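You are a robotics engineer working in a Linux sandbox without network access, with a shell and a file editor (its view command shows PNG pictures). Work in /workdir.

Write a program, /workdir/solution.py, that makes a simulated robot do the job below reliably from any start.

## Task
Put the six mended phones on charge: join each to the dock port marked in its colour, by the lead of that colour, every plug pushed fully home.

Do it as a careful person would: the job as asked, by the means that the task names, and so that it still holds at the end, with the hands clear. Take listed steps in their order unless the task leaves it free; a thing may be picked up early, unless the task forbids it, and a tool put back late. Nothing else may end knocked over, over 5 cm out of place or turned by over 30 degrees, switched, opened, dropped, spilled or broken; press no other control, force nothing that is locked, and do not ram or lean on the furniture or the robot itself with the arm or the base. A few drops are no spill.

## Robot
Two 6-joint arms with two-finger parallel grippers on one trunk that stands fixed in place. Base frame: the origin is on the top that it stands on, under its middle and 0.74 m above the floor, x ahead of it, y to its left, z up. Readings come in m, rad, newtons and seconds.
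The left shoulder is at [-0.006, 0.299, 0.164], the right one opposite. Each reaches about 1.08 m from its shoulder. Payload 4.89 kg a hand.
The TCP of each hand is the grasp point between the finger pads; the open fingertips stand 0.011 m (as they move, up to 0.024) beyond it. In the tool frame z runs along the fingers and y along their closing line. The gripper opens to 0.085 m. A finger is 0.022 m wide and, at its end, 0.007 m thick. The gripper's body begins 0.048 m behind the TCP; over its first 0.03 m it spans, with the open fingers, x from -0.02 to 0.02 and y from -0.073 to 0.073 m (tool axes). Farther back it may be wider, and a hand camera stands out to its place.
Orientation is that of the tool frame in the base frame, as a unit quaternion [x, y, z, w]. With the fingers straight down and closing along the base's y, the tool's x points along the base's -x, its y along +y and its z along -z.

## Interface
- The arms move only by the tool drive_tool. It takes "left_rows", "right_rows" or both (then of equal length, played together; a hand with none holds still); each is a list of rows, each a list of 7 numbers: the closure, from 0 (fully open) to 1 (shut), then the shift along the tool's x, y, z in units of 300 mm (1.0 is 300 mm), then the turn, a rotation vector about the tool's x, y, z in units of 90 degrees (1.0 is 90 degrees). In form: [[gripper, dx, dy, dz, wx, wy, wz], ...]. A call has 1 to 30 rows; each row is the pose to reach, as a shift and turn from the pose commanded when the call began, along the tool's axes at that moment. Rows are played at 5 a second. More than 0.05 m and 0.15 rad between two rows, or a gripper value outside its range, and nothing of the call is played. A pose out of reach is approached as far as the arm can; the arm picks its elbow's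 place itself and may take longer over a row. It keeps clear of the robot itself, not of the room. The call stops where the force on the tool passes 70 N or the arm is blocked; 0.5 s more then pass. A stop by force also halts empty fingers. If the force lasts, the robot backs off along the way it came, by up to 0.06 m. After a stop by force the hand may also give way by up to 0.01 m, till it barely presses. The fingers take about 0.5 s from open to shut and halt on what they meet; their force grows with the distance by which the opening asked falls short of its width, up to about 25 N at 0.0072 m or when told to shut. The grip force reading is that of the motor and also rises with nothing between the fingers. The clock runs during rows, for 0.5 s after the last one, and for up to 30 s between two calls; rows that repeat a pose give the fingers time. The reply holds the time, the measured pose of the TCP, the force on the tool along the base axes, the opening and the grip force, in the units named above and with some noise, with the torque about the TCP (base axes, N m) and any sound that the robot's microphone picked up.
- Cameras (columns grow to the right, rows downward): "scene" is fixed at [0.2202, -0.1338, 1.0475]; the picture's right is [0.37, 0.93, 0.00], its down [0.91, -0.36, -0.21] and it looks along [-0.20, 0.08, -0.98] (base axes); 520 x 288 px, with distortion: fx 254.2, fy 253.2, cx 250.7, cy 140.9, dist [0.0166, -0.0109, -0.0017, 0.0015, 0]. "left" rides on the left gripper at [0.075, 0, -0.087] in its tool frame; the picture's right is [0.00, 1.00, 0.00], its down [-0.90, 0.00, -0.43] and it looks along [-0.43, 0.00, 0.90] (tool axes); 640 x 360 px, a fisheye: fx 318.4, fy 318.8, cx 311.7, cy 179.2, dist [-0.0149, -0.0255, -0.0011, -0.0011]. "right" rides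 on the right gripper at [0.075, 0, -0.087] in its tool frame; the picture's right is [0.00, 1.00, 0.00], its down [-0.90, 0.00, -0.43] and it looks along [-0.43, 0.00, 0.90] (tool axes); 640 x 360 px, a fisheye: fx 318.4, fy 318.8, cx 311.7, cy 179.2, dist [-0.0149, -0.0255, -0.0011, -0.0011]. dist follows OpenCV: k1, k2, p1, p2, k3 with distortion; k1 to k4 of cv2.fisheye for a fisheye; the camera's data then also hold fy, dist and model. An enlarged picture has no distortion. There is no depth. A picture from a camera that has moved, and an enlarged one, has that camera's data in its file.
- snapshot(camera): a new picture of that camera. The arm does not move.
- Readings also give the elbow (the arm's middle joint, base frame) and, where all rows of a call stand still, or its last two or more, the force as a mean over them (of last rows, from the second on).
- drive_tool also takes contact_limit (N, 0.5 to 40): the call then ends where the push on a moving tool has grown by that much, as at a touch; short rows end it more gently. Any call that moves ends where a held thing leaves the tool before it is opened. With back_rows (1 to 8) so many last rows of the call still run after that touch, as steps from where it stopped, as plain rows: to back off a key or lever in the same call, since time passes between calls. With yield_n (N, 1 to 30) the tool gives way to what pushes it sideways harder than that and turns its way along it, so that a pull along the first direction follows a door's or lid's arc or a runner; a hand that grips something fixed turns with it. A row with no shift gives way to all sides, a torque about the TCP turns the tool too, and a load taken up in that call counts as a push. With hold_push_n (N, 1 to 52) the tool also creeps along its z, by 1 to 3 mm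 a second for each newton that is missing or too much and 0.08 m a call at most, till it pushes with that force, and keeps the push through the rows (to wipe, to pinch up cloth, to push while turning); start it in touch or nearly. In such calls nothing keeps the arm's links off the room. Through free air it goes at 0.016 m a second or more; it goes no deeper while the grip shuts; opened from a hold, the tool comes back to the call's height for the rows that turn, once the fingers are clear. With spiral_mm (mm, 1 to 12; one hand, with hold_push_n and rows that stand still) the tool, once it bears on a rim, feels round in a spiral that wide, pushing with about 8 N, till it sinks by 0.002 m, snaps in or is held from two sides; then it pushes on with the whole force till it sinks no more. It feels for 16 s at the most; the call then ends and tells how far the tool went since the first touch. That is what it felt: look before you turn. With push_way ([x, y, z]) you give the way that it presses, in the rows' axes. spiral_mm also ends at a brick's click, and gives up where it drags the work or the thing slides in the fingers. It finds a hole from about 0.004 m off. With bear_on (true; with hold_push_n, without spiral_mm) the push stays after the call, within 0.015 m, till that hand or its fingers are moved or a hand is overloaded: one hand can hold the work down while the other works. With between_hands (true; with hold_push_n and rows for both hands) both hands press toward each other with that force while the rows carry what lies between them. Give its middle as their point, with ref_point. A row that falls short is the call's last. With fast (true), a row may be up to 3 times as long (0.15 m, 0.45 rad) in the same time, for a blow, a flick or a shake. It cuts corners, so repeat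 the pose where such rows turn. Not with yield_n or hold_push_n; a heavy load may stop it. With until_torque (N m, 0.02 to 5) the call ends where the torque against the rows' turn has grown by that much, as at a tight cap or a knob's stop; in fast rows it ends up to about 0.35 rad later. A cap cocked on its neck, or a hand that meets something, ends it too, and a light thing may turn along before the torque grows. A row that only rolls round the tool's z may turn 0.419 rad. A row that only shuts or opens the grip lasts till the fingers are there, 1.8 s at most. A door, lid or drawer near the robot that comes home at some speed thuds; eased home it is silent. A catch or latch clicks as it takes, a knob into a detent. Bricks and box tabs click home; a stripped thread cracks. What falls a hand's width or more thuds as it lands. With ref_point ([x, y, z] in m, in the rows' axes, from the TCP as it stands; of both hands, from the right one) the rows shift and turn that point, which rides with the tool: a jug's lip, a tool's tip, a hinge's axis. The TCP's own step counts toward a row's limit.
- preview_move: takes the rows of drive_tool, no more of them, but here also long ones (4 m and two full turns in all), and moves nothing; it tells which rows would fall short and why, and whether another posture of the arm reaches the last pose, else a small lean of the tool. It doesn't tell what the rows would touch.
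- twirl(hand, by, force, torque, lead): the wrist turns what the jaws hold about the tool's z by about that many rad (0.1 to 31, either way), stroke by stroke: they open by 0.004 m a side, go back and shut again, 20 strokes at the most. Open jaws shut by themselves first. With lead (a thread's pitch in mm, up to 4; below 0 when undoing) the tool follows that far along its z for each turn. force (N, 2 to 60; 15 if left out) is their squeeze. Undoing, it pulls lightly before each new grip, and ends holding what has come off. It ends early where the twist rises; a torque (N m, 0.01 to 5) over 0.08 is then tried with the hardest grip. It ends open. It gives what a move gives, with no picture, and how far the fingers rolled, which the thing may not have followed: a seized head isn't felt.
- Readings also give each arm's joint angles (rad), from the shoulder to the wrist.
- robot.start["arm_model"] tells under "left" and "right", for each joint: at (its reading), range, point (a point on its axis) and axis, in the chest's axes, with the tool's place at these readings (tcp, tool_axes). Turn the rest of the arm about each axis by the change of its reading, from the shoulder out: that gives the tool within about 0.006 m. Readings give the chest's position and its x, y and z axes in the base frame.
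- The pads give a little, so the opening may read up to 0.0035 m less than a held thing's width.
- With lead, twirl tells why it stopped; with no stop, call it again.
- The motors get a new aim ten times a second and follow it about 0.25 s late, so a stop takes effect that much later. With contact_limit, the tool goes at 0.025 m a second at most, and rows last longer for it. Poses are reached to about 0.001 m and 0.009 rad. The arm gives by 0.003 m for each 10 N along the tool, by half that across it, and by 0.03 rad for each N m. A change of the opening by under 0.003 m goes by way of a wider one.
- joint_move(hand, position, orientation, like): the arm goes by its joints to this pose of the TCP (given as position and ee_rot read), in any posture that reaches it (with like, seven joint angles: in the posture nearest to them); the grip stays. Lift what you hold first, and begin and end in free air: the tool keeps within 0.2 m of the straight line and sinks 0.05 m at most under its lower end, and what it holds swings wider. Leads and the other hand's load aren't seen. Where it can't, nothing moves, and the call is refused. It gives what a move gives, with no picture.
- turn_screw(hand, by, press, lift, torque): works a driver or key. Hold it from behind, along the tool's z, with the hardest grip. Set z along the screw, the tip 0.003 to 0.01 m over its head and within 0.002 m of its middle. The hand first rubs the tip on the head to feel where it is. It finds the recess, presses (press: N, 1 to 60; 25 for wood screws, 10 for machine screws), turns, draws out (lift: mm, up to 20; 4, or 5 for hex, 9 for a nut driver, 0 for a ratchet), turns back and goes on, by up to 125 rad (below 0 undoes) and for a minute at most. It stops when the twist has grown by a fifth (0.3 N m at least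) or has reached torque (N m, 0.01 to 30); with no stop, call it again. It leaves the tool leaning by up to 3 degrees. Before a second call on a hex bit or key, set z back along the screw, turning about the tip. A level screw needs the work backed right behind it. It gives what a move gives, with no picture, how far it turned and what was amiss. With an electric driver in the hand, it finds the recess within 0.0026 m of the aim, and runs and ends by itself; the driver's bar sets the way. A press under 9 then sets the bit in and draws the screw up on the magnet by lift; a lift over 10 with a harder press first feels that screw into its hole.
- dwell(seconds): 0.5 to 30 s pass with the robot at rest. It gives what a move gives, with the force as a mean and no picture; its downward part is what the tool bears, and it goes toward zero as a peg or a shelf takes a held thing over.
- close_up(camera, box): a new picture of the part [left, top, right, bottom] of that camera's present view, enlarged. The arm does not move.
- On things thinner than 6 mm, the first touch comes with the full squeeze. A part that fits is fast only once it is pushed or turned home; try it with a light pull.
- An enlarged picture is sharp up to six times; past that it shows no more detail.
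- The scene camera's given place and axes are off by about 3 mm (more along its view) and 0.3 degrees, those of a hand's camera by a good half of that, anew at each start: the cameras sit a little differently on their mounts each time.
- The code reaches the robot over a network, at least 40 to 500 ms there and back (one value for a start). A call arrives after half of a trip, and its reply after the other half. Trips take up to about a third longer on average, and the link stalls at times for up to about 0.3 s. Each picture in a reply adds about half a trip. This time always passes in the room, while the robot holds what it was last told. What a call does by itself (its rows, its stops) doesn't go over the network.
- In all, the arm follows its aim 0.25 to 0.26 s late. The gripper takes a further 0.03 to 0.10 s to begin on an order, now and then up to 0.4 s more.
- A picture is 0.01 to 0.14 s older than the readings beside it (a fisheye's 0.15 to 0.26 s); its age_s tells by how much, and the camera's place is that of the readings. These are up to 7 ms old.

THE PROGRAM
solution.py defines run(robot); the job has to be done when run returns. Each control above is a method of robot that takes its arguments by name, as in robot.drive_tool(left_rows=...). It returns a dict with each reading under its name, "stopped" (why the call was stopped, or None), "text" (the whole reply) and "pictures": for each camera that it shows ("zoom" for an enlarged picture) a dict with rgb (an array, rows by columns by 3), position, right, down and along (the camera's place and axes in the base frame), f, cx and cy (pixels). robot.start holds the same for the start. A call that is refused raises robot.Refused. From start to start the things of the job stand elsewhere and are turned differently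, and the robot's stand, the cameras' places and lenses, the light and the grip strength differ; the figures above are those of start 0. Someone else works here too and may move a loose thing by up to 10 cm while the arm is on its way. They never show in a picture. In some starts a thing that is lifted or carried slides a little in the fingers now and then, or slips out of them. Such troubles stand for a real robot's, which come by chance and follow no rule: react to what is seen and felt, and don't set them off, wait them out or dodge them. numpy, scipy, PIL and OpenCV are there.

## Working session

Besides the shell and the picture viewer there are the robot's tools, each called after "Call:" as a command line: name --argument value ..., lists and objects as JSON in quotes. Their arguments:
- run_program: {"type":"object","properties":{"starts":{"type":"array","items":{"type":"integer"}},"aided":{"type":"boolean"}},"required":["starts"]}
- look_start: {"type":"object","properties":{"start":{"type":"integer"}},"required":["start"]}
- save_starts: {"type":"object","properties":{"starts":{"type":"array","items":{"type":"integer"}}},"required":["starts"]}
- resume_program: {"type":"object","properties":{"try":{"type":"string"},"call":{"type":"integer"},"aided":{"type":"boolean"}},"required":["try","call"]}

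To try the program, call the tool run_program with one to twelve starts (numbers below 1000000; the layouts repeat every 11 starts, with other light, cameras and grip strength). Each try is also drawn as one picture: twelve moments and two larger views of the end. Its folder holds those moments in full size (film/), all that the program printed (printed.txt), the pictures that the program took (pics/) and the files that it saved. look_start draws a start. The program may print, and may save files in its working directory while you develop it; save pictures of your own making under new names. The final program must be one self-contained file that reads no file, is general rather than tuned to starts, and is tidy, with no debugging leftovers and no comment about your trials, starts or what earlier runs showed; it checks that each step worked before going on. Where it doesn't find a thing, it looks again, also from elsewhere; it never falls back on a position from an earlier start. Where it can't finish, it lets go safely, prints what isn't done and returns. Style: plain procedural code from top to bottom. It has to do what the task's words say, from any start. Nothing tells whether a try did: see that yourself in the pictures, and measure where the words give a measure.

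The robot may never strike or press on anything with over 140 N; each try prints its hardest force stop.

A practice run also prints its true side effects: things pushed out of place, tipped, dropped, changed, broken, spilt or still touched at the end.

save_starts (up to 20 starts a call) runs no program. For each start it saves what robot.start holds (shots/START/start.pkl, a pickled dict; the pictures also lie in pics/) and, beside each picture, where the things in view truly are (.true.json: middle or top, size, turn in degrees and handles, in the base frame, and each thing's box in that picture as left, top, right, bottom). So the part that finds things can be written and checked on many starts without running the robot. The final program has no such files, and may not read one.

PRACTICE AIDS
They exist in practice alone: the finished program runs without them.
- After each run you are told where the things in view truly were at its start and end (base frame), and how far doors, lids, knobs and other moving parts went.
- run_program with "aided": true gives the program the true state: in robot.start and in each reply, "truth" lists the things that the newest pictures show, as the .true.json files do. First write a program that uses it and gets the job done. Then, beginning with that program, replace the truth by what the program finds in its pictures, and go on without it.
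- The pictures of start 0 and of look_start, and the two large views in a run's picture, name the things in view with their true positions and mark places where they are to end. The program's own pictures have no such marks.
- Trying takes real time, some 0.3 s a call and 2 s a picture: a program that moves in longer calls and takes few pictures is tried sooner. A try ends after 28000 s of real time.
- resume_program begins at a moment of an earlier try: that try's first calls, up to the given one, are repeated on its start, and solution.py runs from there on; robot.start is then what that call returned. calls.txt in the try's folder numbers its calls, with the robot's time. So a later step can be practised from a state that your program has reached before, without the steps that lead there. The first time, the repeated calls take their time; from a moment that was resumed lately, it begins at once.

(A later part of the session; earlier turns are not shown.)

```bash
cd /workdir && ls && wc -l src/*.py && cat src/plan.py
```

```text
__pycache__
build.sh
cam.py
chk.py
dev.py
ed.py
exp1.py
exp2.py
exp3.py
fl.py
held.pkl
held_fit.pkl
kin.py
lg.sh
lib0.py
lib1.py
lib2.py
mk_held.py
mounts.pkl
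pics
raw.sh
runs
shots
solution.py
src
src_018
src_023
src_025
src_026
src_027
st1.py
st2.py
st3.py
start0
sv.py
t1.py
t10.py
t11.py
t12.py
t13.py
t14.py
t15.py
t16.py
t17.py
t18.py
t19.py
t2.py
t20.py
t21.py
t22.py
t3.py
t4.py
t5.py
t6.py
t7.py
t8.py
t9.py
t_cal.py
v
  287 src/camera.py
   33 src/const.py
  153 src/dock.py
   17 src/head.py
  160 src/motion.py
  291 src/plan.py
  428 src/skills.py
 1369 total


# The order of the work

def begin(robot):
    """Set up the job's state and leave the bench to the left arm."""
    JOB.update(robot=robot, reply=robot.start, heard=set(), out="left", held=None, home=set(), ajar={},
               measured=set(), laid=set(), slots={}, failures={}, lays={colour: 0 for colour in COLOURS},
               plugs={colour: {} for colour in COLOURS}, covers={colour: np.zeros((0, 3)) for colour in COLOURS})
    for hand in SIDE:
        JOB[hand] = {"pose": np.zeros(6), "closure": 0.0, "mount": np.zeros(6), "cast": np.ones(3),
                     "foot": np.array(robot.start["arm_model"][hand]["point"][0][:2])}
        resync(hand)
        place, axes = measured(hand)
        lens = robot.start["pictures"][hand]
        JOB[hand]["lens"] = dict(lens, eye=axes.T @ (lens["position"] - place),
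                                 axes=np.array([lens["right"], lens["down"], lens["along"]]) @ axes)
    park("right")


def prepare(hand):
    """Bring the hand out and, the first time, balance and calibrate its camera."""
    take_over(hand)
    if not JOB[hand].get("ready"):
        view = survey_dock(hand)
        JOB[hand]["ready"] = bool(view) and calibrate(hand)
        if JOB[hand]["ready"] and not JOB[OTHER[hand]].get("ready"):
            find_ports(mounted(view, JOB[hand]["mount"]))
    return JOB[hand]["ready"]


def strain(hand, place):
    """0 where the hand reaches the bench with ease, 1 where it must lean, and more beyond its reach."""
    own, other = (np.linalg.norm(place[:2] - JOB[arm]["foot"]) for arm in (hand, OTHER[hand]))
    if not 0.24 < own < 0.8:
        return 20
    return float(own < 0.268 or other < 0.165 or np.linalg.norm(place[:2]) < 0.095)


def rest(colour, kind):
    """Where a plug's tip is laid on the bench to wait in front of its port."""
    return spot(-0.05, in_dock_frame(JOB["ports"][colour][kind])[1], 0)


def gap(colour):
    """How far the phone's port lies from the dock port, counted toward the side that the leads curl to."""
    return (JOB["ports"][colour]["small"] - JOB["ports"][colour]["large"]) @ JOB["across"] * JOB["curl"]


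def lane(colour):
    """The stretch along the dock that a lead covers while it is laid out."""
    side = in_dock_frame(JOB["ports"][colour]["large"])[1]
    reach = side + JOB["curl"] * np.array([-0.005, 0.05, gap(colour) if gap(colour) > 0 else gap(colour) - 0.03])
    return reach.min() - 0.012, reach.max() + 0.012


def obstacles(waiting):
    """For each waiting lead, those that lie in its lane, and those with a narrower loop that must be laid first."""
    def lies_in(other, low, high):
        depth, side, _ = JOB["covers"][other].T
        return np.sum((depth > -0.17) & (depth < 0) & (side > low) & (side < high)) > 30

    def nests_in(other, low, high):
        return all(low < in_dock_frame(port)[1] < high for port in JOB["ports"][other].values())

    return [{colour: {other for other in waiting if other != colour and test(other, *lane(colour))}
             for colour in waiting} for test in (lies_in, nests_in)]


def laid_without(lying, first, aside):
    """How many leads can be laid one after another once these are set aside."""
    laid = set()
    for _ in lying:
        laid = {colour for colour in lying if lying[colour] <= laid | aside and first[colour] <= laid}
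    return len(laid)


def effort(hand, colour, kind):
    """How hard it is for this hand to bring that plug to the dock; 30 or more where it can't or needn't."""
    waiting, tried = colour not in JOB["laid"], JOB["failures"].get((hand, colour, kind), 0)
    if (colour, kind) in JOB["home"]:
        plug = seated(colour, kind) if waiting or (colour, kind) in JOB["ajar"] else None
    else:
        plug = None if waiting and (colour, OTHER[kind]) in JOB["home"] else JOB["plugs"][colour].get(kind)
    if not plug or tried > 3:
        return 99
    port = JOB["ports"][colour]["large" if waiting else kind]
    cost = 2 * strain(hand, grip_point(plug)) + 30 * strain(hand, port - JOB["inward"] * 0.045)
    cost += 2.5 * tried + 0.6 * (hand != JOB["out"])
    return cost + waiting * (2.5 * (kind == "small") + 4 * min(plug.get("clutter", 0), 0.6))


def free_slots(hand):
    """The places beside the dock, on this hand's side, where a lead can be set aside."""
    return [slot for slot in range(2) if (hand, slot) not in JOB["slots"]]


def to_set_aside(costs, lying, first):
    """The cheapest picks whose leads, once set aside, let the most leads be laid without burying another."""
    def worth(choice):
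        picks = [pick for pick in choice if pick]
        counts = {hand: sum(pick[0] == hand for pick in picks) for hand in SIDE}
        if any(counts[hand] > len(free_slots(hand)) for hand in SIDE):
            return -np.inf
        far = sum(sum(free_slots(hand)[:counts[hand]]) for hand in SIDE)
        gain = 20 * laid_without(lying, first, {pick[1] for pick in picks})
        return gain - sum(2 + costs[pick] for pick in picks) - 2 * far

    def cheapest(colour):
        by_hand = [[pick for pick in costs if pick[:2] == (hand, colour)] for hand in SIDE]
        return [min(picks, key=costs.get) for picks in by_hand if picks]

    options = [[None, *cheapest(colour)] for colour in lying if colour not in JOB["slots"].values()]
    return [pick for pick in max(product(*options), key=worth) if pick]


def next_step():
    """The best thing to do next: the hand, the plug, and whether it goes to its port or its lead is set aside.

    All large plugs go in before any small one, since the gripper hardly fits under a small plug that is home.
    A lead is laid out only where it buries no other, and narrow loops come before the wide ones round them."""
    waiting = [colour for colour in COLOURS if colour not in JOB["laid"]]
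    lying, first = obstacles(waiting)
    costs = {pick: cost for pick in product(SIDE, COLOURS, PLUGS) if (cost := effort(*pick)) < 30}
    steps = [(costs[pick] + 3, *pick, "aside") for pick in to_set_aside(costs, lying, first)]
    for (hand, colour, kind), cost in costs.items():
        if colour in waiting:
            hindered = len(lying[colour]) + 2 * len(first[colour])
            cost += 20 + 3 * hindered if hindered else 0
        elif kind == "small":
            cost += 80 + 60 * abs(gap(colour)) + 20 * ((colour, "large") not in JOB["home"])
        steps.append((cost, hand, colour, kind, "port"))
    log("blocked", lying, first, [(round(float(s[0]), 1), *s[1:]) for s in sorted(steps)[:4]])  #D
    return min(steps)[1:] if steps else None


def lay_loose(hand, middle):
    """Lay the held lead out as a narrow loop round that place, with both its plugs on the bench."""
    held = JOB["held"]
    half = JOB["across"] * JOB["curl"] * (0.028 if held["kind"] == "small" else -0.025)
    if JOB.get("heap") and held["colour"] not in JOB["heap"]: JOB["heap"].append(held["colour"]); half = half / np.linalg.norm(half) * JOB["heap"][0]  #D
    if not carry(hand, middle - half, middle + half):
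        return False
    put_down(hand)
    if held["width"] == CABLE and JOB["lays"][held["colour"]] < 3:
        JOB["lays"][held["colour"]] += 1
        JOB["failures"] = {pick: count for pick, count in JOB["failures"].items() if pick[1] != held["colour"]}
    elif held["width"] == CABLE:
        return False
    return True


def do_step(hand, colour, kind, goal):
    """Take the plug and bring it to its port, or set its lead aside; whether that worked."""
    laid, home = colour in JOB["laid"], (colour, kind) in JOB["home"]
    plugging = goal == "port" and (kind == "large" or laid)
    if not prepare(hand):
        return False
    if home and laid:
        return reseat(hand, colour, kind)
    if plugging and not home and not locate_port(hand, colour, kind) and (colour, kind) not in JOB["measured"]:
        return False
    if not (grip_seated(hand, colour, kind) and draw_out(hand) if home else pick(hand, colour, kind)):
        return False
    JOB["slots"] = {slot: lead for slot, lead in JOB["slots"].items() if lead != colour}
    if goal == "aside":
        slot = free_slots(hand)[0]
        if not lay_loose(hand, spot(0.145, JOB["ends"][hand] + (0.09 + 0.105 * slot) * SIDE[hand], 0)):
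            return False
        JOB["slots"][hand, slot] = colour
        return True
    if not laid:
        if not plugging or JOB["held"]["roll"]:
            return lay_loose(hand, spot(-0.06, np.mean(lane(colour)), 0))
        shift = turn(-2.1 * JOB["curl"] * JOB["lays"][colour])[:, 0] * 0.008 * (JOB["lays"][colour] > 0)
        if not carry(hand, rest(colour, "small") + shift, rest(colour, "large")):
            return False
        JOB["laid"].add(colour)
        JOB["lays"][colour] += 1
    if JOB["held"]["roll"] or not insert(hand):
        return False
    JOB["home"].add((colour, kind))
    return True


def recover(hand):
    """After a step that failed: lay down what is still held, and rise."""
    if JOB["held"] and JOB["reply"][hand + "_width"] > 0.002:
        put_down(hand, 0.01)
    elif JOB["held"]:
        let_go(hand)


def note_curl():
    """Which side of its large plug a lead's small plug lies on."""
    sides = [(plugs["small"]["place"] - plugs["large"]["place"]) @ turn(plugs["large"]["yaw"])[:, 1]
             for plugs in JOB["plugs"].values() if len(plugs) == 2]
    JOB["curl"] = -1 if np.sum(np.sign(sides)) < 0 else 1


def review(hand):
    """A lead has to be laid anew if the plug that is due can't be gripped as it lies, even on a closer look."""
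    def handy(plug):
        home = JOB["home"] | {(other, "large") for other in COLOURS if kind == "small"}
        return plug and not plug["roll"] and any(grasps(plug, NO_CLUTTER, home))

    for colour in sorted(JOB["laid"]):
        kind = next((kind for kind in PLUGS if (colour, kind) not in JOB["home"]), None)
        if not kind or (colour, "small") in JOB["home"]:
            continue
        plug = JOB["plugs"][colour].get(kind)
        if not handy(plug):
            guess = body_middle(plug) if plug else rest(colour, kind)
            view = view_from_above(hand, guess, 0.07)
            seen = view and find_near(view, colour, kind, guess, 0.07)
            if seen:
                plug = JOB["plugs"][colour][kind] = seen[0]
        tried = [(arm, colour, kind) for arm in SIDE]
        free = kind == "large" or any(grasps(seated(colour, "large"), NO_CLUTTER, JOB["home"] - {(colour, "large")}))
        failures = sum(JOB["failures"].get(pick, 0) for pick in tried)
        if free and JOB["lays"][colour] < 4 and (not handy(plug) or failures > 3):
            log("  note: lay anew", colour, kind, plug and (np.round(body_middle(plug) * 1000).tolist(), round(np.degrees(plug["yaw"])), plug["roll"]))  #D
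            JOB["laid"].remove(colour)
            JOB["failures"] = {pick: count for pick, count in JOB["failures"].items() if pick not in tried}


def check_seats(hand):
    """Look at every plug that went in, closely where in doubt, and note those that have come out."""
    popped = "pop" in JOB["heard"]
    JOB["heard"].discard("pop")
    views = overview(hand)
    for colour, kind in sorted(JOB["home"] if views else []):
        out = seat_gap(views, colour, kind)
        if out is None or out > 0.0015:
            view = view_from_above(hand, JOB["ports"][colour][kind] - JOB["inward"] * 0.015, 0.045)
            out = seat_gap([view], colour, kind) if view else out
            if out is None or out > 0.0025: log("  note: seat", colour, kind, out)  #D
        if out is None and (popped or locate_port(hand, colour, kind)):
            JOB["home"].remove((colour, kind))
            JOB["ajar"].pop((colour, kind), None)
        elif out is not None and out > 0.0025:
            JOB["ajar"][colour, kind] = out


def strays():
    """The leads with no plug in a port whose plugs aren't found on the bench, or keep giving trouble."""
    loose = set(COLOURS) - {colour for colour, _ in JOB["home"]}
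    return [colour for colour in sorted(loose)
            if not JOB["plugs"][colour] or troubles(colour) > 2 and colour not in JOB["laid"]]


def work():
    """Step by step, with a new look at the bench before each, till nothing is left that can be done."""
    checks = 0
    for _ in range(70):
        if "pop" in JOB["heard"]:
            check_seats(JOB["out"])
        if len(JOB["home"]) < 12:
            survey_leads(JOB["out"])
            if strays():
                survey_leads(JOB["out"], strays())
            if "curl" not in JOB:
                note_curl()
            review(JOB["out"])
        step = next_step()
        log("STEP", step, "lost", strays(), "t", JOB["reply"]["t"])  #D
        if step:
            done = do_step(*step)
            log("DONE" if done else "FAILED", step)  #D
            if not done:
                JOB["failures"][step[:3]] = JOB["failures"].get(step[:3], 0) + 1
                recover(step[0])
            if sum(JOB["failures"].values()) > 16: return  #D
            continue
        check_seats(JOB["out"])
        checks += 1
        if len(JOB["home"]) == 12 and not JOB["ajar"] or checks > 2:
            return


def run(robot):
    begin(robot)
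    JOB["heap"] = [(0.008, 0.011, 0.014)[int(abs(robot.start["left_position"][0]) * 1e4) % 3]]; log("  note: heap", JOB["heap"])  #D
    if prepare("left") or prepare("right"):
        work()
    hand = JOB["out"]
    now = JOB[hand]["pose"]
    move(hand, raised(now, max(now[2], 0.2)), pose([0.25, 0.1 * SIDE[hand], 0.3]), opening=0.085)
    home = JOB["home"] - set(JOB["ajar"])
    missing = [f"{colour} {kind} plug" for colour, kind in product(COLOURS, PLUGS) if (colour, kind) not in home]
    print("Not pushed home: " + ", ".join(missing) if missing else "All six phones are on charge.")
```

```bash
cd /workdir && cat src/skills.py
```

```text
# Looking over the bench

def troubles(colour):
    """How many tries at this lead have failed."""
    return sum(count for pick, count in JOB["failures"].items() if pick[1] == colour)


def scan(views, low, high, step):
    """A plan of a part of the bench: its points, the view that shows each, and where each colour lies."""
    shape = np.round((np.array(high) - low) / step).astype(int)
    points = grid(np.array([*low, PLAN_HEIGHT]), *np.eye(3)[:2] * step, shape)
    rgb, source = plan_view(views, points)
    rays = np.array([view["eye"] for view in views])[source] - points

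    def passing(height):
        return np.moveaxis(in_dock_frame(points + rays * (height - PLAN_HEIGHT) / rays[..., 2:]), -1, 0)[:2]

    for depth, side in map(passing, (0, 0.035, PHONE_TOP)):
        source[(depth > -0.002) & (side > JOB["ends"]["right"]) & (side < JOB["ends"]["left"])] = -1
    for colour, kind in JOB["home"]:
        port, body = in_dock_frame(JOB["ports"][colour][kind]), PLUGS[kind]["body"]
        depth, side = passing(port[2])
        source[(depth > -body[0] - 0.005) & (np.abs(side - port[1]) < body[1] / 2 + 0.004)] = -1
    if np.any(source >= 0):
        rgb[source < 0] = np.median(rgb[source >= 0], axis=0)
    return points, source, colour_masks(rgb, step)


def overview(hand, wide=False):
    """Pictures straight down on the bench before the dock and, if wide, beside it."""
    aims = [(0.11, -0.23), (0.11, 0), (0.11, 0.23)] + [(0.28, 0.45), (0.28, -0.45)] * wide
    views = []
    for x, y in sorted(aims, key=lambda aim: aim[1], reverse=bool(JOB[hand]["pose"][1] > 0)):
        if travel(hand, pose(within_reach(hand, [x + 0.09, y * 0.85, 0.3], 0.27, 0.68), 0, 0.26), opening=0.085):
            views.append(take(hand, np.array([x, y, 0]), 110))
    return views


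def seat_gap(views, colour, kind):
    """How far a plug stands out from home in these pictures; None if it isn't seen in its port."""
    port = JOB["ports"][colour][kind]
    view = min(views, key=lambda view: off_middle(view, project(view, port)))
    out, score = fit_seated(view, colour, kind, port, turn(JOB["yaw"]))
    log("  seat", colour, kind, round(out * 1000, 1), round(score, 2))  #D
    return out if score > 0.47 else None


def view_from_above(hand, point, span):
    """A close picture of a place in front of the dock, or None if the hand can't get there."""
    place = within_reach(hand, [point[0] + 0.05, point[1], 0.17], 0.27, 0.68)
    if travel(hand, pose(place, 0, 0.15), opening=0.085):
        return take(hand, point, int(span * 1300))
    return None


def cable_grip(points, masks, mask):
    """The freest piece of cable close to a lead's thickest place, given as a stand-in for its small plug."""
    heap, spots = points.reshape(-1, 3)[np.argmax(thickness(mask, 0.001))], points[mask]
    pieces = []
    for start in spots[np.abs(np.linalg.norm(spots - heap, axis=1) - 0.04) < 0.0005]:
        near = spots[np.linalg.norm(spots - start, axis=1) < 0.008]
        middle = near.mean(axis=0)
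        spread, ways = np.linalg.eigh((near - middle).T @ (near - middle))
        if len(near) > 25 and spread[2] > 6 * spread[1]:
            way = ways[:, 2] * np.sign(ways[:, 2] @ (heap - middle))
            place = middle + way * PLUGS["small"]["ahead"] + UP * (PLUGS["small"]["body"][2] / 2 - PLAN_HEIGHT)
            pieces.append({"kind": "small", "place": place, "yaw": np.arctan2(way[1], way[0]), "roll": 0, "cable": 1})
            pieces[-1]["round"] = clutter_round(pieces[-1], points, masks)
    pieces.sort(key=lambda piece: finger_room(piece, piece["round"])[0] + (not any(grasps(piece, NO_CLUTTER, JOB["home"]))))
    return {"small": pieces[0]} if pieces else {}


def survey_leads(hand, stray=()):
    """Note each lead's loose plugs and the places that it covers. Stray leads are also sought beside the dock,
    and are to be taken by the cable if their plugs can't be made out or gripped."""
    wide = bool(stray)
    views = overview(hand, wide)
    if not views:
        return
    low, high = ((-0.035, -0.58), (0.45, 0.58)) if wide else ((-0.035, -0.37), (JOB["face"][0], 0.37))
    points, source, masks = scan(views, low, high, 0.001)
    for colour in COLOURS:
        if all((colour, kind) in JOB["home"] for kind in PLUGS):
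            continue
        plugs = find_plugs(views, source, points, masks[colour], colour)
        if colour in stray and (not plugs or troubles(colour) > 2):
            plugs.update(cable_grip(points, masks, masks[colour] & (source >= 0)))
        if wide or colour not in JOB["slots"].values():
            JOB["plugs"][colour] = plugs
        parts = ndimage.label(ndimage.binary_dilation(masks[colour], iterations=4))[0]
        own = [parts[np.linalg.norm(points - body_middle(plug), axis=-1) < 0.005] for plug in plugs.values()]
        JOB["covers"][colour] = in_dock_frame(points[masks[colour] & np.isin(parts, np.concatenate([[], *own]))])
        for plug in plugs.values():
            plug["clutter"] = finger_room(plug, clutter_round(plug, points, masks))[0]
        log("  lead", colour, [(k, np.round(body_middle(p)[:2] * 1000).tolist(), round(np.degrees(p["yaw"])), round(p["roll"]), round(p.get("score", -1), 2), round(p["clutter"], 2)) for k, p in plugs.items()], np.percentile(JOB["covers"][colour][:, 1], [1, 99]) if len(JOB["covers"][colour]) else "")  #D


# Handling a plug

def grip_width(plug):
    return CABLE if "cable" in plug else PLUGS[plug["kind"]]["body"][2 if plug["roll"] else 1]


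def grip_point(plug):
    return plug["place"] - turn(plug["yaw"])[:, 0] * PLUGS[plug["kind"]]["ahead"]


def clutter_round(plug, points, masks):
    """The spots of leads near a plug, itself left out, in its own axes from where it is gripped."""
    step = np.linalg.norm(points[1, 0] - points[0, 0])
    spots = (points[np.any(list(masks.values()), axis=0)] - grip_point(plug)) @ turn(plug["yaw"])
    own = (np.abs(spots[:, 1]) < grip_width(plug) / 2 + 0.002) & (spots[:, 0] > -0.02)
    return spots[~own & (np.linalg.norm(spots, axis=1) < 0.04)], step ** 2


def finger_room(plug, clutter, twist=0.0):
    """What stays in the fingers' way (cm2) with the best opening and sideways shift, and those two."""
    spots, area = clutter
    spots = spots @ turn(twist)
    width = grip_width(plug) + 0.024 * abs(np.sin(twist))
    choices = []
    for gaps in product((0.005, 0.003, 0.0018), repeat=2):
        left, right = width / 2 + np.array(gaps) + 0.0085
        under = (np.abs(spots[:, 0]) < 0.0125) & (spots[:, 1] < left) & (spots[:, 1] > -right)
        choices.append((under.sum() * area * 1e4, width + sum(gaps), (gaps[0] - gaps[1]) / 2))
    return min(choices, key=lambda choice: choice[0] - 12 * choice[1])


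def fixtures(home):
    """Points on the dock's outline and on these plugs in their ports, which the gripper has to miss, and on
    the bench under their raised cables: a finger that came down there would lever the plug out."""
    low, high = JOB["ends"]["right"], JOB["ends"]["left"]
    rim = [*product([0], np.arange(low, high, 0.005)), *product(np.arange(0, 0.2, 0.005), (low, high))]
    points = [spot(depth, side, height) for depth, side in rim for height in (0.005, 0.04, PHONE_TOP)]
    for colour, kind in home:
        length, width, height = PLUGS[kind]["body"]
        corners = list(product((-0.008, -0.016, -length), (-width / 2, width / 2), [height / 2]))
        corners.append((-length - 0.008, 0, 0.002))
        if kind == "large":
            corners += [(-length - depth, 0, 0.007 - PORT_HEIGHT[kind]) for depth in (0.014, 0.022, 0.03)]
        points += list(JOB["ports"][colour][kind] + corners @ turn(JOB["yaw"]).T)
    return np.array(points)


def clearance(points, tips, axes, opening):
    """How far these points stay from the fingers, their links and the gripper's body."""
    along, across, above = ((points - tips) @ axes).T
    spread = [*(opening / 2 + np.array([0.008, 0.013, 0.03])), 0.068]
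    links = np.maximum(np.abs(along) - np.interp(above, [0.015, 0.019], [0.011, 0.0135]),
                       np.abs(across) - np.interp(above, [0, 0.019, 0.047, 0.093], spread))
    body = np.maximum(np.abs(along) - np.interp(above, [0.048, 0.06, 0.08, 0.095], [0.011, 0.02, 0.02, 0.04]),
                      np.abs(across) - opening / 2 - 0.012)
    return np.maximum(np.minimum(links, body), -above).min()


def grasps(plug, clutter, home):
    """Ways to grip a plug that keep the gripper off the dock and the plugs in it, the plainest first:
    pose and opening. Fingers that are set a little askew turn the plug into line as they shut."""
    points = fixtures(home)
    floor = plug["place"][2] - PLUGS[plug["kind"]]["body"][1 if plug["roll"] else 2] / 2
    leans = (0, 0), (-0.15, 0), (0.15, 0), (-0.3, 0), (0.3, 0), (0, 0.1), (0, -0.1), (-0.45, 0), (0.6, 0)
    for pitch, roll in leans:
        ways = []
        for twist in (0, 0.15, -0.15, 0.3, -0.3, 0.45, -0.45):
            blocked, opening, shift = finger_room(plug, clutter, twist)
            axes = turn(plug["yaw"] + twist, pitch, roll)
            tips = grip_point(plug) + axes[:, 1] * shift
            tips[2] = floor + 0.0003 + 0.011 * abs(np.sin(pitch)) + opening / 2 * abs(np.sin(roll))
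            room = clearance(points, tips, axes, opening)
            if room > 0.002:
                cost = abs(twist) + 2 * blocked - 100 * min(room, 0.005)
                ways.append((cost, pose(tips + axes[:, 2] * FINGERTIPS, plug["yaw"] + twist, pitch, roll), opening))
        if ways:
            yield min(ways, key=lambda way: way[0])[1:]


def approach(hand, colour, plug, clutter):
    """Go above the plainest grip that the arm can reach all the way down, and return it.
    Every second failure with this plug rules out one more."""
    now, skip = JOB[hand]["pose"], JOB["failures"].get((hand, colour, plug["kind"]), 0) // 2
    ways = list(grasps(plug, clutter, JOB["home"] - {(colour, plug["kind"])}))
    for goal, opening in ways[skip:] + ways[:skip]:
        goal[3] = wrap(goal[3] + 1.2 * SIDE[hand]) - 1.2 * SIDE[hand]
        if reaches(hand, raised(now, max(now[2], SAFE_HEIGHT)), raised(goal), goal):
            return (goal, opening) if travel(hand, raised(goal), opening) else None
    log("  no reach", len(ways))  #D
    return None


def find_near(view, colour, kind, guess, span):
    """Find a plug again in a close picture: its pose and what lies round it."""
    points, source, masks = scan([view], guess[:2] - span, guess[:2] + span, 0.0005)
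    plug = find_plugs([view], source, points, masks[colour], colour).get(kind)
    return plug and (plug, clutter_round(plug, points, masks))


def holding(hand):
    return abs(JOB["reply"][hand + "_width"] - JOB["held"]["width"]) < 0.0025


def let_go(hand, back=0.0):
    """Open a little, draw back and rise."""
    arm = JOB[hand]
    drive(hand, [arm["pose"]] * 2, JOB["reply"][hand + "_width"] + 0.01)
    resync(hand)
    clear = arm["pose"] - pose(JOB["inward"] * back)
    move(hand, clear, raised(clear, max(clear[2], SAFE_HEIGHT + 0.01)), speed=0.08)
    JOB["held"] = None


def lower(hand, goal):
    """Go straight down to the pose, ever more gently; how far above it the hand was stopped."""
    near = raised(goal, goal[2] + 0.013)
    if drive(hand, path(JOB[hand]["pose"], [near], 0.025), contact_limit=5):
        drive(hand, path(JOB[hand]["pose"], [goal], 0.008), contact_limit=3)
    return measured(hand)[0][2] - goal[2]


def seize(hand, colour, plug, goal):
    """Go down round the plug and shut the fingers on it."""
    short = lower(hand, goal)
    log("  short", round(short * 1000, 1))  #D
    if short < 0.004:
        place = measured(hand)[0]
        drive(hand, [JOB[hand]["pose"]] * 3, 0)
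        ahead, length = PLUGS[plug["kind"]]["ahead"] + 0.03 * ("cable" in plug), PLUGS[plug["kind"]]["tip"][0]
        offset = turn(*goal[3:]).T @ (grip_point(plug) - place) * [1, 0, 1] + turn(0, -goal[4])[:, 0] * ahead
        tip = grip_point(plug) + turn(goal[3])[:, 0] * (ahead + length)
        JOB["held"] = {"colour": colour, "kind": plug["kind"], "width": grip_width(plug), "roll": plug["roll"],
                       "offset": offset, "pitch": -goal[4], "spot": (tip, goal[3])}
        if holding(hand):
            return True
    let_go(hand)
    return False


def pick(hand, colour, kind):
    """Look at a plug that lies on the bench from close above, grip it and lift it."""
    plug = JOB["plugs"][colour][kind]
    grip = approach(hand, colour, plug, plug.get("round", NO_CLUTTER))
    settled = "cable" in plug
    if settled: log("  note: cable", np.round(grip_point(plug) * 1000), round(np.degrees(plug["yaw"]))); take(hand, grip_point(plug), 100)  #D
    for _ in range(4):
        if settled or not grip:
            break
        seen_from, guess = JOB[hand]["pose"], body_middle(plug)
        for span in (0.04, 0.115):
            seen = find_near(take(hand, guess, int(span * 1500)), colour, kind, guess, span)
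            if seen:
                break
        else:
            del JOB["plugs"][colour][kind]
            return False
        plug, clutter = seen
        log("  look", colour, kind, np.round(body_middle(plug) * 1000, 1), round(np.degrees(plug["yaw"]), 1), plug["roll"], round(plug["score"], 2), finger_room(plug, clutter), truth_of(colour, kind))  #D
        JOB["plugs"][colour][kind] = plug
        grip = approach(hand, colour, plug, clutter)
        settled = grip and np.linalg.norm(body_middle(plug) - guess) < 0.015 and abs(grip[0][3] - seen_from[3]) < 0.5
    if not (grip and settled and seize(hand, colour, plug, grip[0])):
        return False
    return move(hand, raised(grip[0], grip[0][2] + 0.02), speed=0.05) and holding(hand)


def seated(colour, kind):
    """The pose of a plug that is in its port."""
    place = JOB["ports"][colour][kind] - JOB["inward"] * JOB["ajar"].get((colour, kind), 0)
    return {"kind": kind, "place": place, "yaw": JOB["yaw"], "roll": 0.0}


def grip_seated(hand, colour, kind):
    plug = seated(colour, kind)
    grip = approach(hand, colour, plug, NO_CLUTTER)
    return bool(grip) and seize(hand, colour, plug, grip[0])


def draw_out(hand):
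    """Draw the held plug out of its port."""
    held = JOB["held"]
    JOB["home"].remove((held["colour"], held["kind"]))
    JOB["ajar"].pop((held["colour"], held["kind"]), None)
    held["spot"] = rest(held["colour"], held["kind"]), JOB["yaw"]
    return draw_back(hand, 0.022) and holding(hand)


def reseat(hand, colour, kind):
    """Push a plug that stands ajar home again. A large one that is out of its latch and doesn't snap is drawn
    out, to be put in anew; a small one is never pulled, since its phone would come along."""
    if not grip_seated(hand, colour, kind):
        return False
    JOB["heard"].discard("snap")
    if not (push(hand, 18) or push(hand, 22)) and kind == "large" and JOB["ajar"][colour, kind] > 0.0055:
        draw_out(hand)
        return False
    let_go(hand, BACK_OFF)
    del JOB["ajar"][colour, kind]
    return True


def push(hand, force):
    """Press the held plug toward the dock with that force; whether it has snapped home."""
    arm = JOB[hand]
    if holding(hand):
        drive(hand, [arm["pose"]] * 7, hold_push_n=force, push_way=(arm["axes"].T @ JOB["inward"]).tolist())
        log("  pushed", force, "snap" in JOB["heard"], np.round((measured(hand)[0] - JOB.get("aim", 0)) * 1000, 1))  #D
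    return "snap" in JOB["heard"]


def draw_back(hand, distance):
    """Move straight away from the dock; a pop heard on the way is that of the held plug."""
    heard = set(JOB["heard"])
    clear = move(hand, JOB[hand]["pose"] - pose(JOB["inward"] * distance), speed=0.02)
    JOB["heard"] = heard
    return clear


def placing(tip, yaw, lean=0.7):
    """The hand's pose that puts the held plug's tip there, level as far as the hand may lean forward."""
    held = JOB["held"]
    pitch = np.clip(-held["pitch"], -0.35, lean)
    offset = held["offset"] + turn(0, held["pitch"])[:, 0] * PLUGS[held["kind"]]["tip"][0]
    return pose(tip - turn(yaw, pitch) @ offset, yaw, pitch)


def put_down(hand, spare=0.0):
    """Lay the held plug on its spot on the bench, and let go. One that may have turned in the fingers is given
    room to spare underneath, so that its cable isn't kinked."""
    held, now = JOB["held"], JOB[hand]["pose"]
    tip, yaw = held["spot"]
    goal = placing(np.array([*tip[:2], PLUGS[held["kind"]]["body"][2] / 2 + 0.001]), yaw)
    goal[2] = max(goal[2], FINGERTIPS + 0.001) + spare
    if held["roll"]:
        goal += pose([0, 0, 0.008], roll=0.7)
    height = max(now[2], goal[2] + 0.02, 0.07)
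    if move(hand, raised(now, height), raised(goal, height), speed=0.08):
        lower(hand, goal)
    expect(held["colour"], held["kind"], tip, yaw)
    let_go(hand)


def expect(colour, kind, tip, yaw):
    """Note where to look for a plug that was laid down."""
    place = np.array([*tip[:2], PLUGS[kind]["body"][2] / 2]) - turn(yaw)[:, 0] * PLUGS[kind]["tip"][0]
    JOB["plugs"][colour][kind] = {"kind": kind, "place": place, "yaw": yaw, "roll": 0.0}


def carry(hand, loose_tip, held_tip):
    """Lift the lead by the held plug till it hangs free, and lay it out as a loop that opens toward the dock:
    the loose plug's tip comes down on its place, and the held plug ends above its own. A lead keeps the
    curl that it lay in, which draws the loose plug to one side, so that is put down short of its place."""
    now, held = JOB[hand]["pose"], JOB["held"]
    expect(held["colour"], OTHER[held["kind"]], loose_tip, JOB["yaw"])
    held["spot"] = held_tip, JOB["yaw"]
    curl = JOB["across"] * JOB["curl"] * (1 if held["kind"] == "large" else -1)
    drawn = np.interp((loose_tip - held_tip) @ curl, [-0.04, 0.04, 0.07], [0.05, 0.031, 0])
    loose_tip = loose_tip - JOB["inward"] * 0.022 - curl * drawn
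    level = (JOB["yaw"], np.clip(-held["pitch"], -0.35, 0.7), 0)
    over_dock = max(abs(now[1]), abs(loose_tip[1])) > 0.35
    top = HANG_DOWN + (0.11 if over_dock else 0.06)
    hover = loose_tip + JOB["inward"] * HANG_BACK
    route = [raised(now)]
    if abs(now[1]) > 0.35:
        route += [raised(now, top)]
    else:
        start = within_reach(hand, [max(now[0], 0.18), np.clip(now[1], -0.22, 0.22), 0], 0.28, 0.66)
        route += [pose([*start[:2], 0.2], *now[3:]), pose([*start[:2], top], *level)]
    if over_dock:
        route += [pose([0.3, 0.17 * SIDE[hand], top], *level)]
    route += [pose([*hover[:2], top], *level), pose([*hover[:2], HANG_DOWN + 0.035], *level)]
    if not move(hand, *route, speed=0.13) or not holding(hand):
        return False
    take_in(JOB["robot"].dwell(seconds=1.5))
    end = placing(held_tip, JOB["yaw"])
    bend = within_reach(hand, (loose_tip + held_tip) / 2 - JOB["inward"] * 0.03, 0.275, 0.7)
    route = [pose([*hover[:2], HANG_DOWN - 0.005], *level), pose([*bend[:2], 0.15], *level), raised(end)]
    return move(hand, *route, speed=0.07) and holding(hand)


def regrip(hand):
    """Take a plug that sits in its port anew and farther back: it rights itself, and the hand gains room to push."""
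    arm = JOB[hand]
    log("  note: regrip")  #D
    drive(hand, [arm["pose"]] * 2, JOB["held"]["width"] + 0.006)
    move(hand, arm["pose"] - pose(JOB["inward"] * BACK_OFF), speed=0.02)
    drive(hand, [arm["pose"]] * 3, 0)


def insert(hand):
    """Feel the held plug into its port, push it till it snaps home, and let go. Only the snap counts, since
    a small plug can sink just as far under its phone."""
    held, arm = JOB["held"], JOB[hand]
    port, length = JOB["ports"][held["colour"]][held["kind"]], PLUGS[held["kind"]]["tip"][0]
    port = port + JOB.get("miss", {}).pop((held["colour"], held["kind"]), 0)  #D

    def aim(depth, rise=0.0):
        return placing(port + JOB["inward"] * depth + UP * rise, JOB["yaw"], 0.02)

    def reached():
        return (measured(hand)[0] - aim(0)[:3]) @ JOB["inward"]

    stand = aim(-0.012 - 0.8 * port[2])
    height = max(stand[2], arm["pose"][2], 0.07)
    route = [raised(arm["pose"], height), raised(stand, height), stand]
    JOB["heard"].discard("snap")
    for rise in PLUGS[held["kind"]]["search"]:
        if not move(hand, *route, aim(-0.008, rise), speed=0.06) or not holding(hand):
            break
        if route: take(hand, port - JOB["inward"] * 0.025, 75); JOB["aim"] = aim(0)[:3]; log("  grip", truth_of(held["colour"], held["kind"]))  #D
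        route = []
        drive(hand, path(arm["pose"], [aim(length, rise)], 0.008), contact_limit=4)
        log("  touch", np.round((measured(hand)[0] - aim(0)[:3]) * 1000, 1))  #D
        inside = min(reached(), length) + 0.0013
        if push(hand, 11) or reached() > inside:
            tight = not push(hand, 18)
            snapped = push(hand, 25) if tight else True
            if snapped and tight or reached() > length + 0.0025:
                regrip(hand)
                push(hand, 20)
            if "snap" in JOB["heard"]:
                let_go(hand, BACK_OFF)
                return True
        draw_back(hand, max(reached(), 0) + 0.012)
    draw_back(hand, 0.012)
    return False
def truth_of(colour, kind):  #D
    t = JOB.get("truth") or []  #D
    return [(x["centre"], x["yaw"], x.get("tilt")) for x in (t["things"] if isinstance(t, dict) else t) if x["name"] == colour + " " + kind + " plug"]  #D
```

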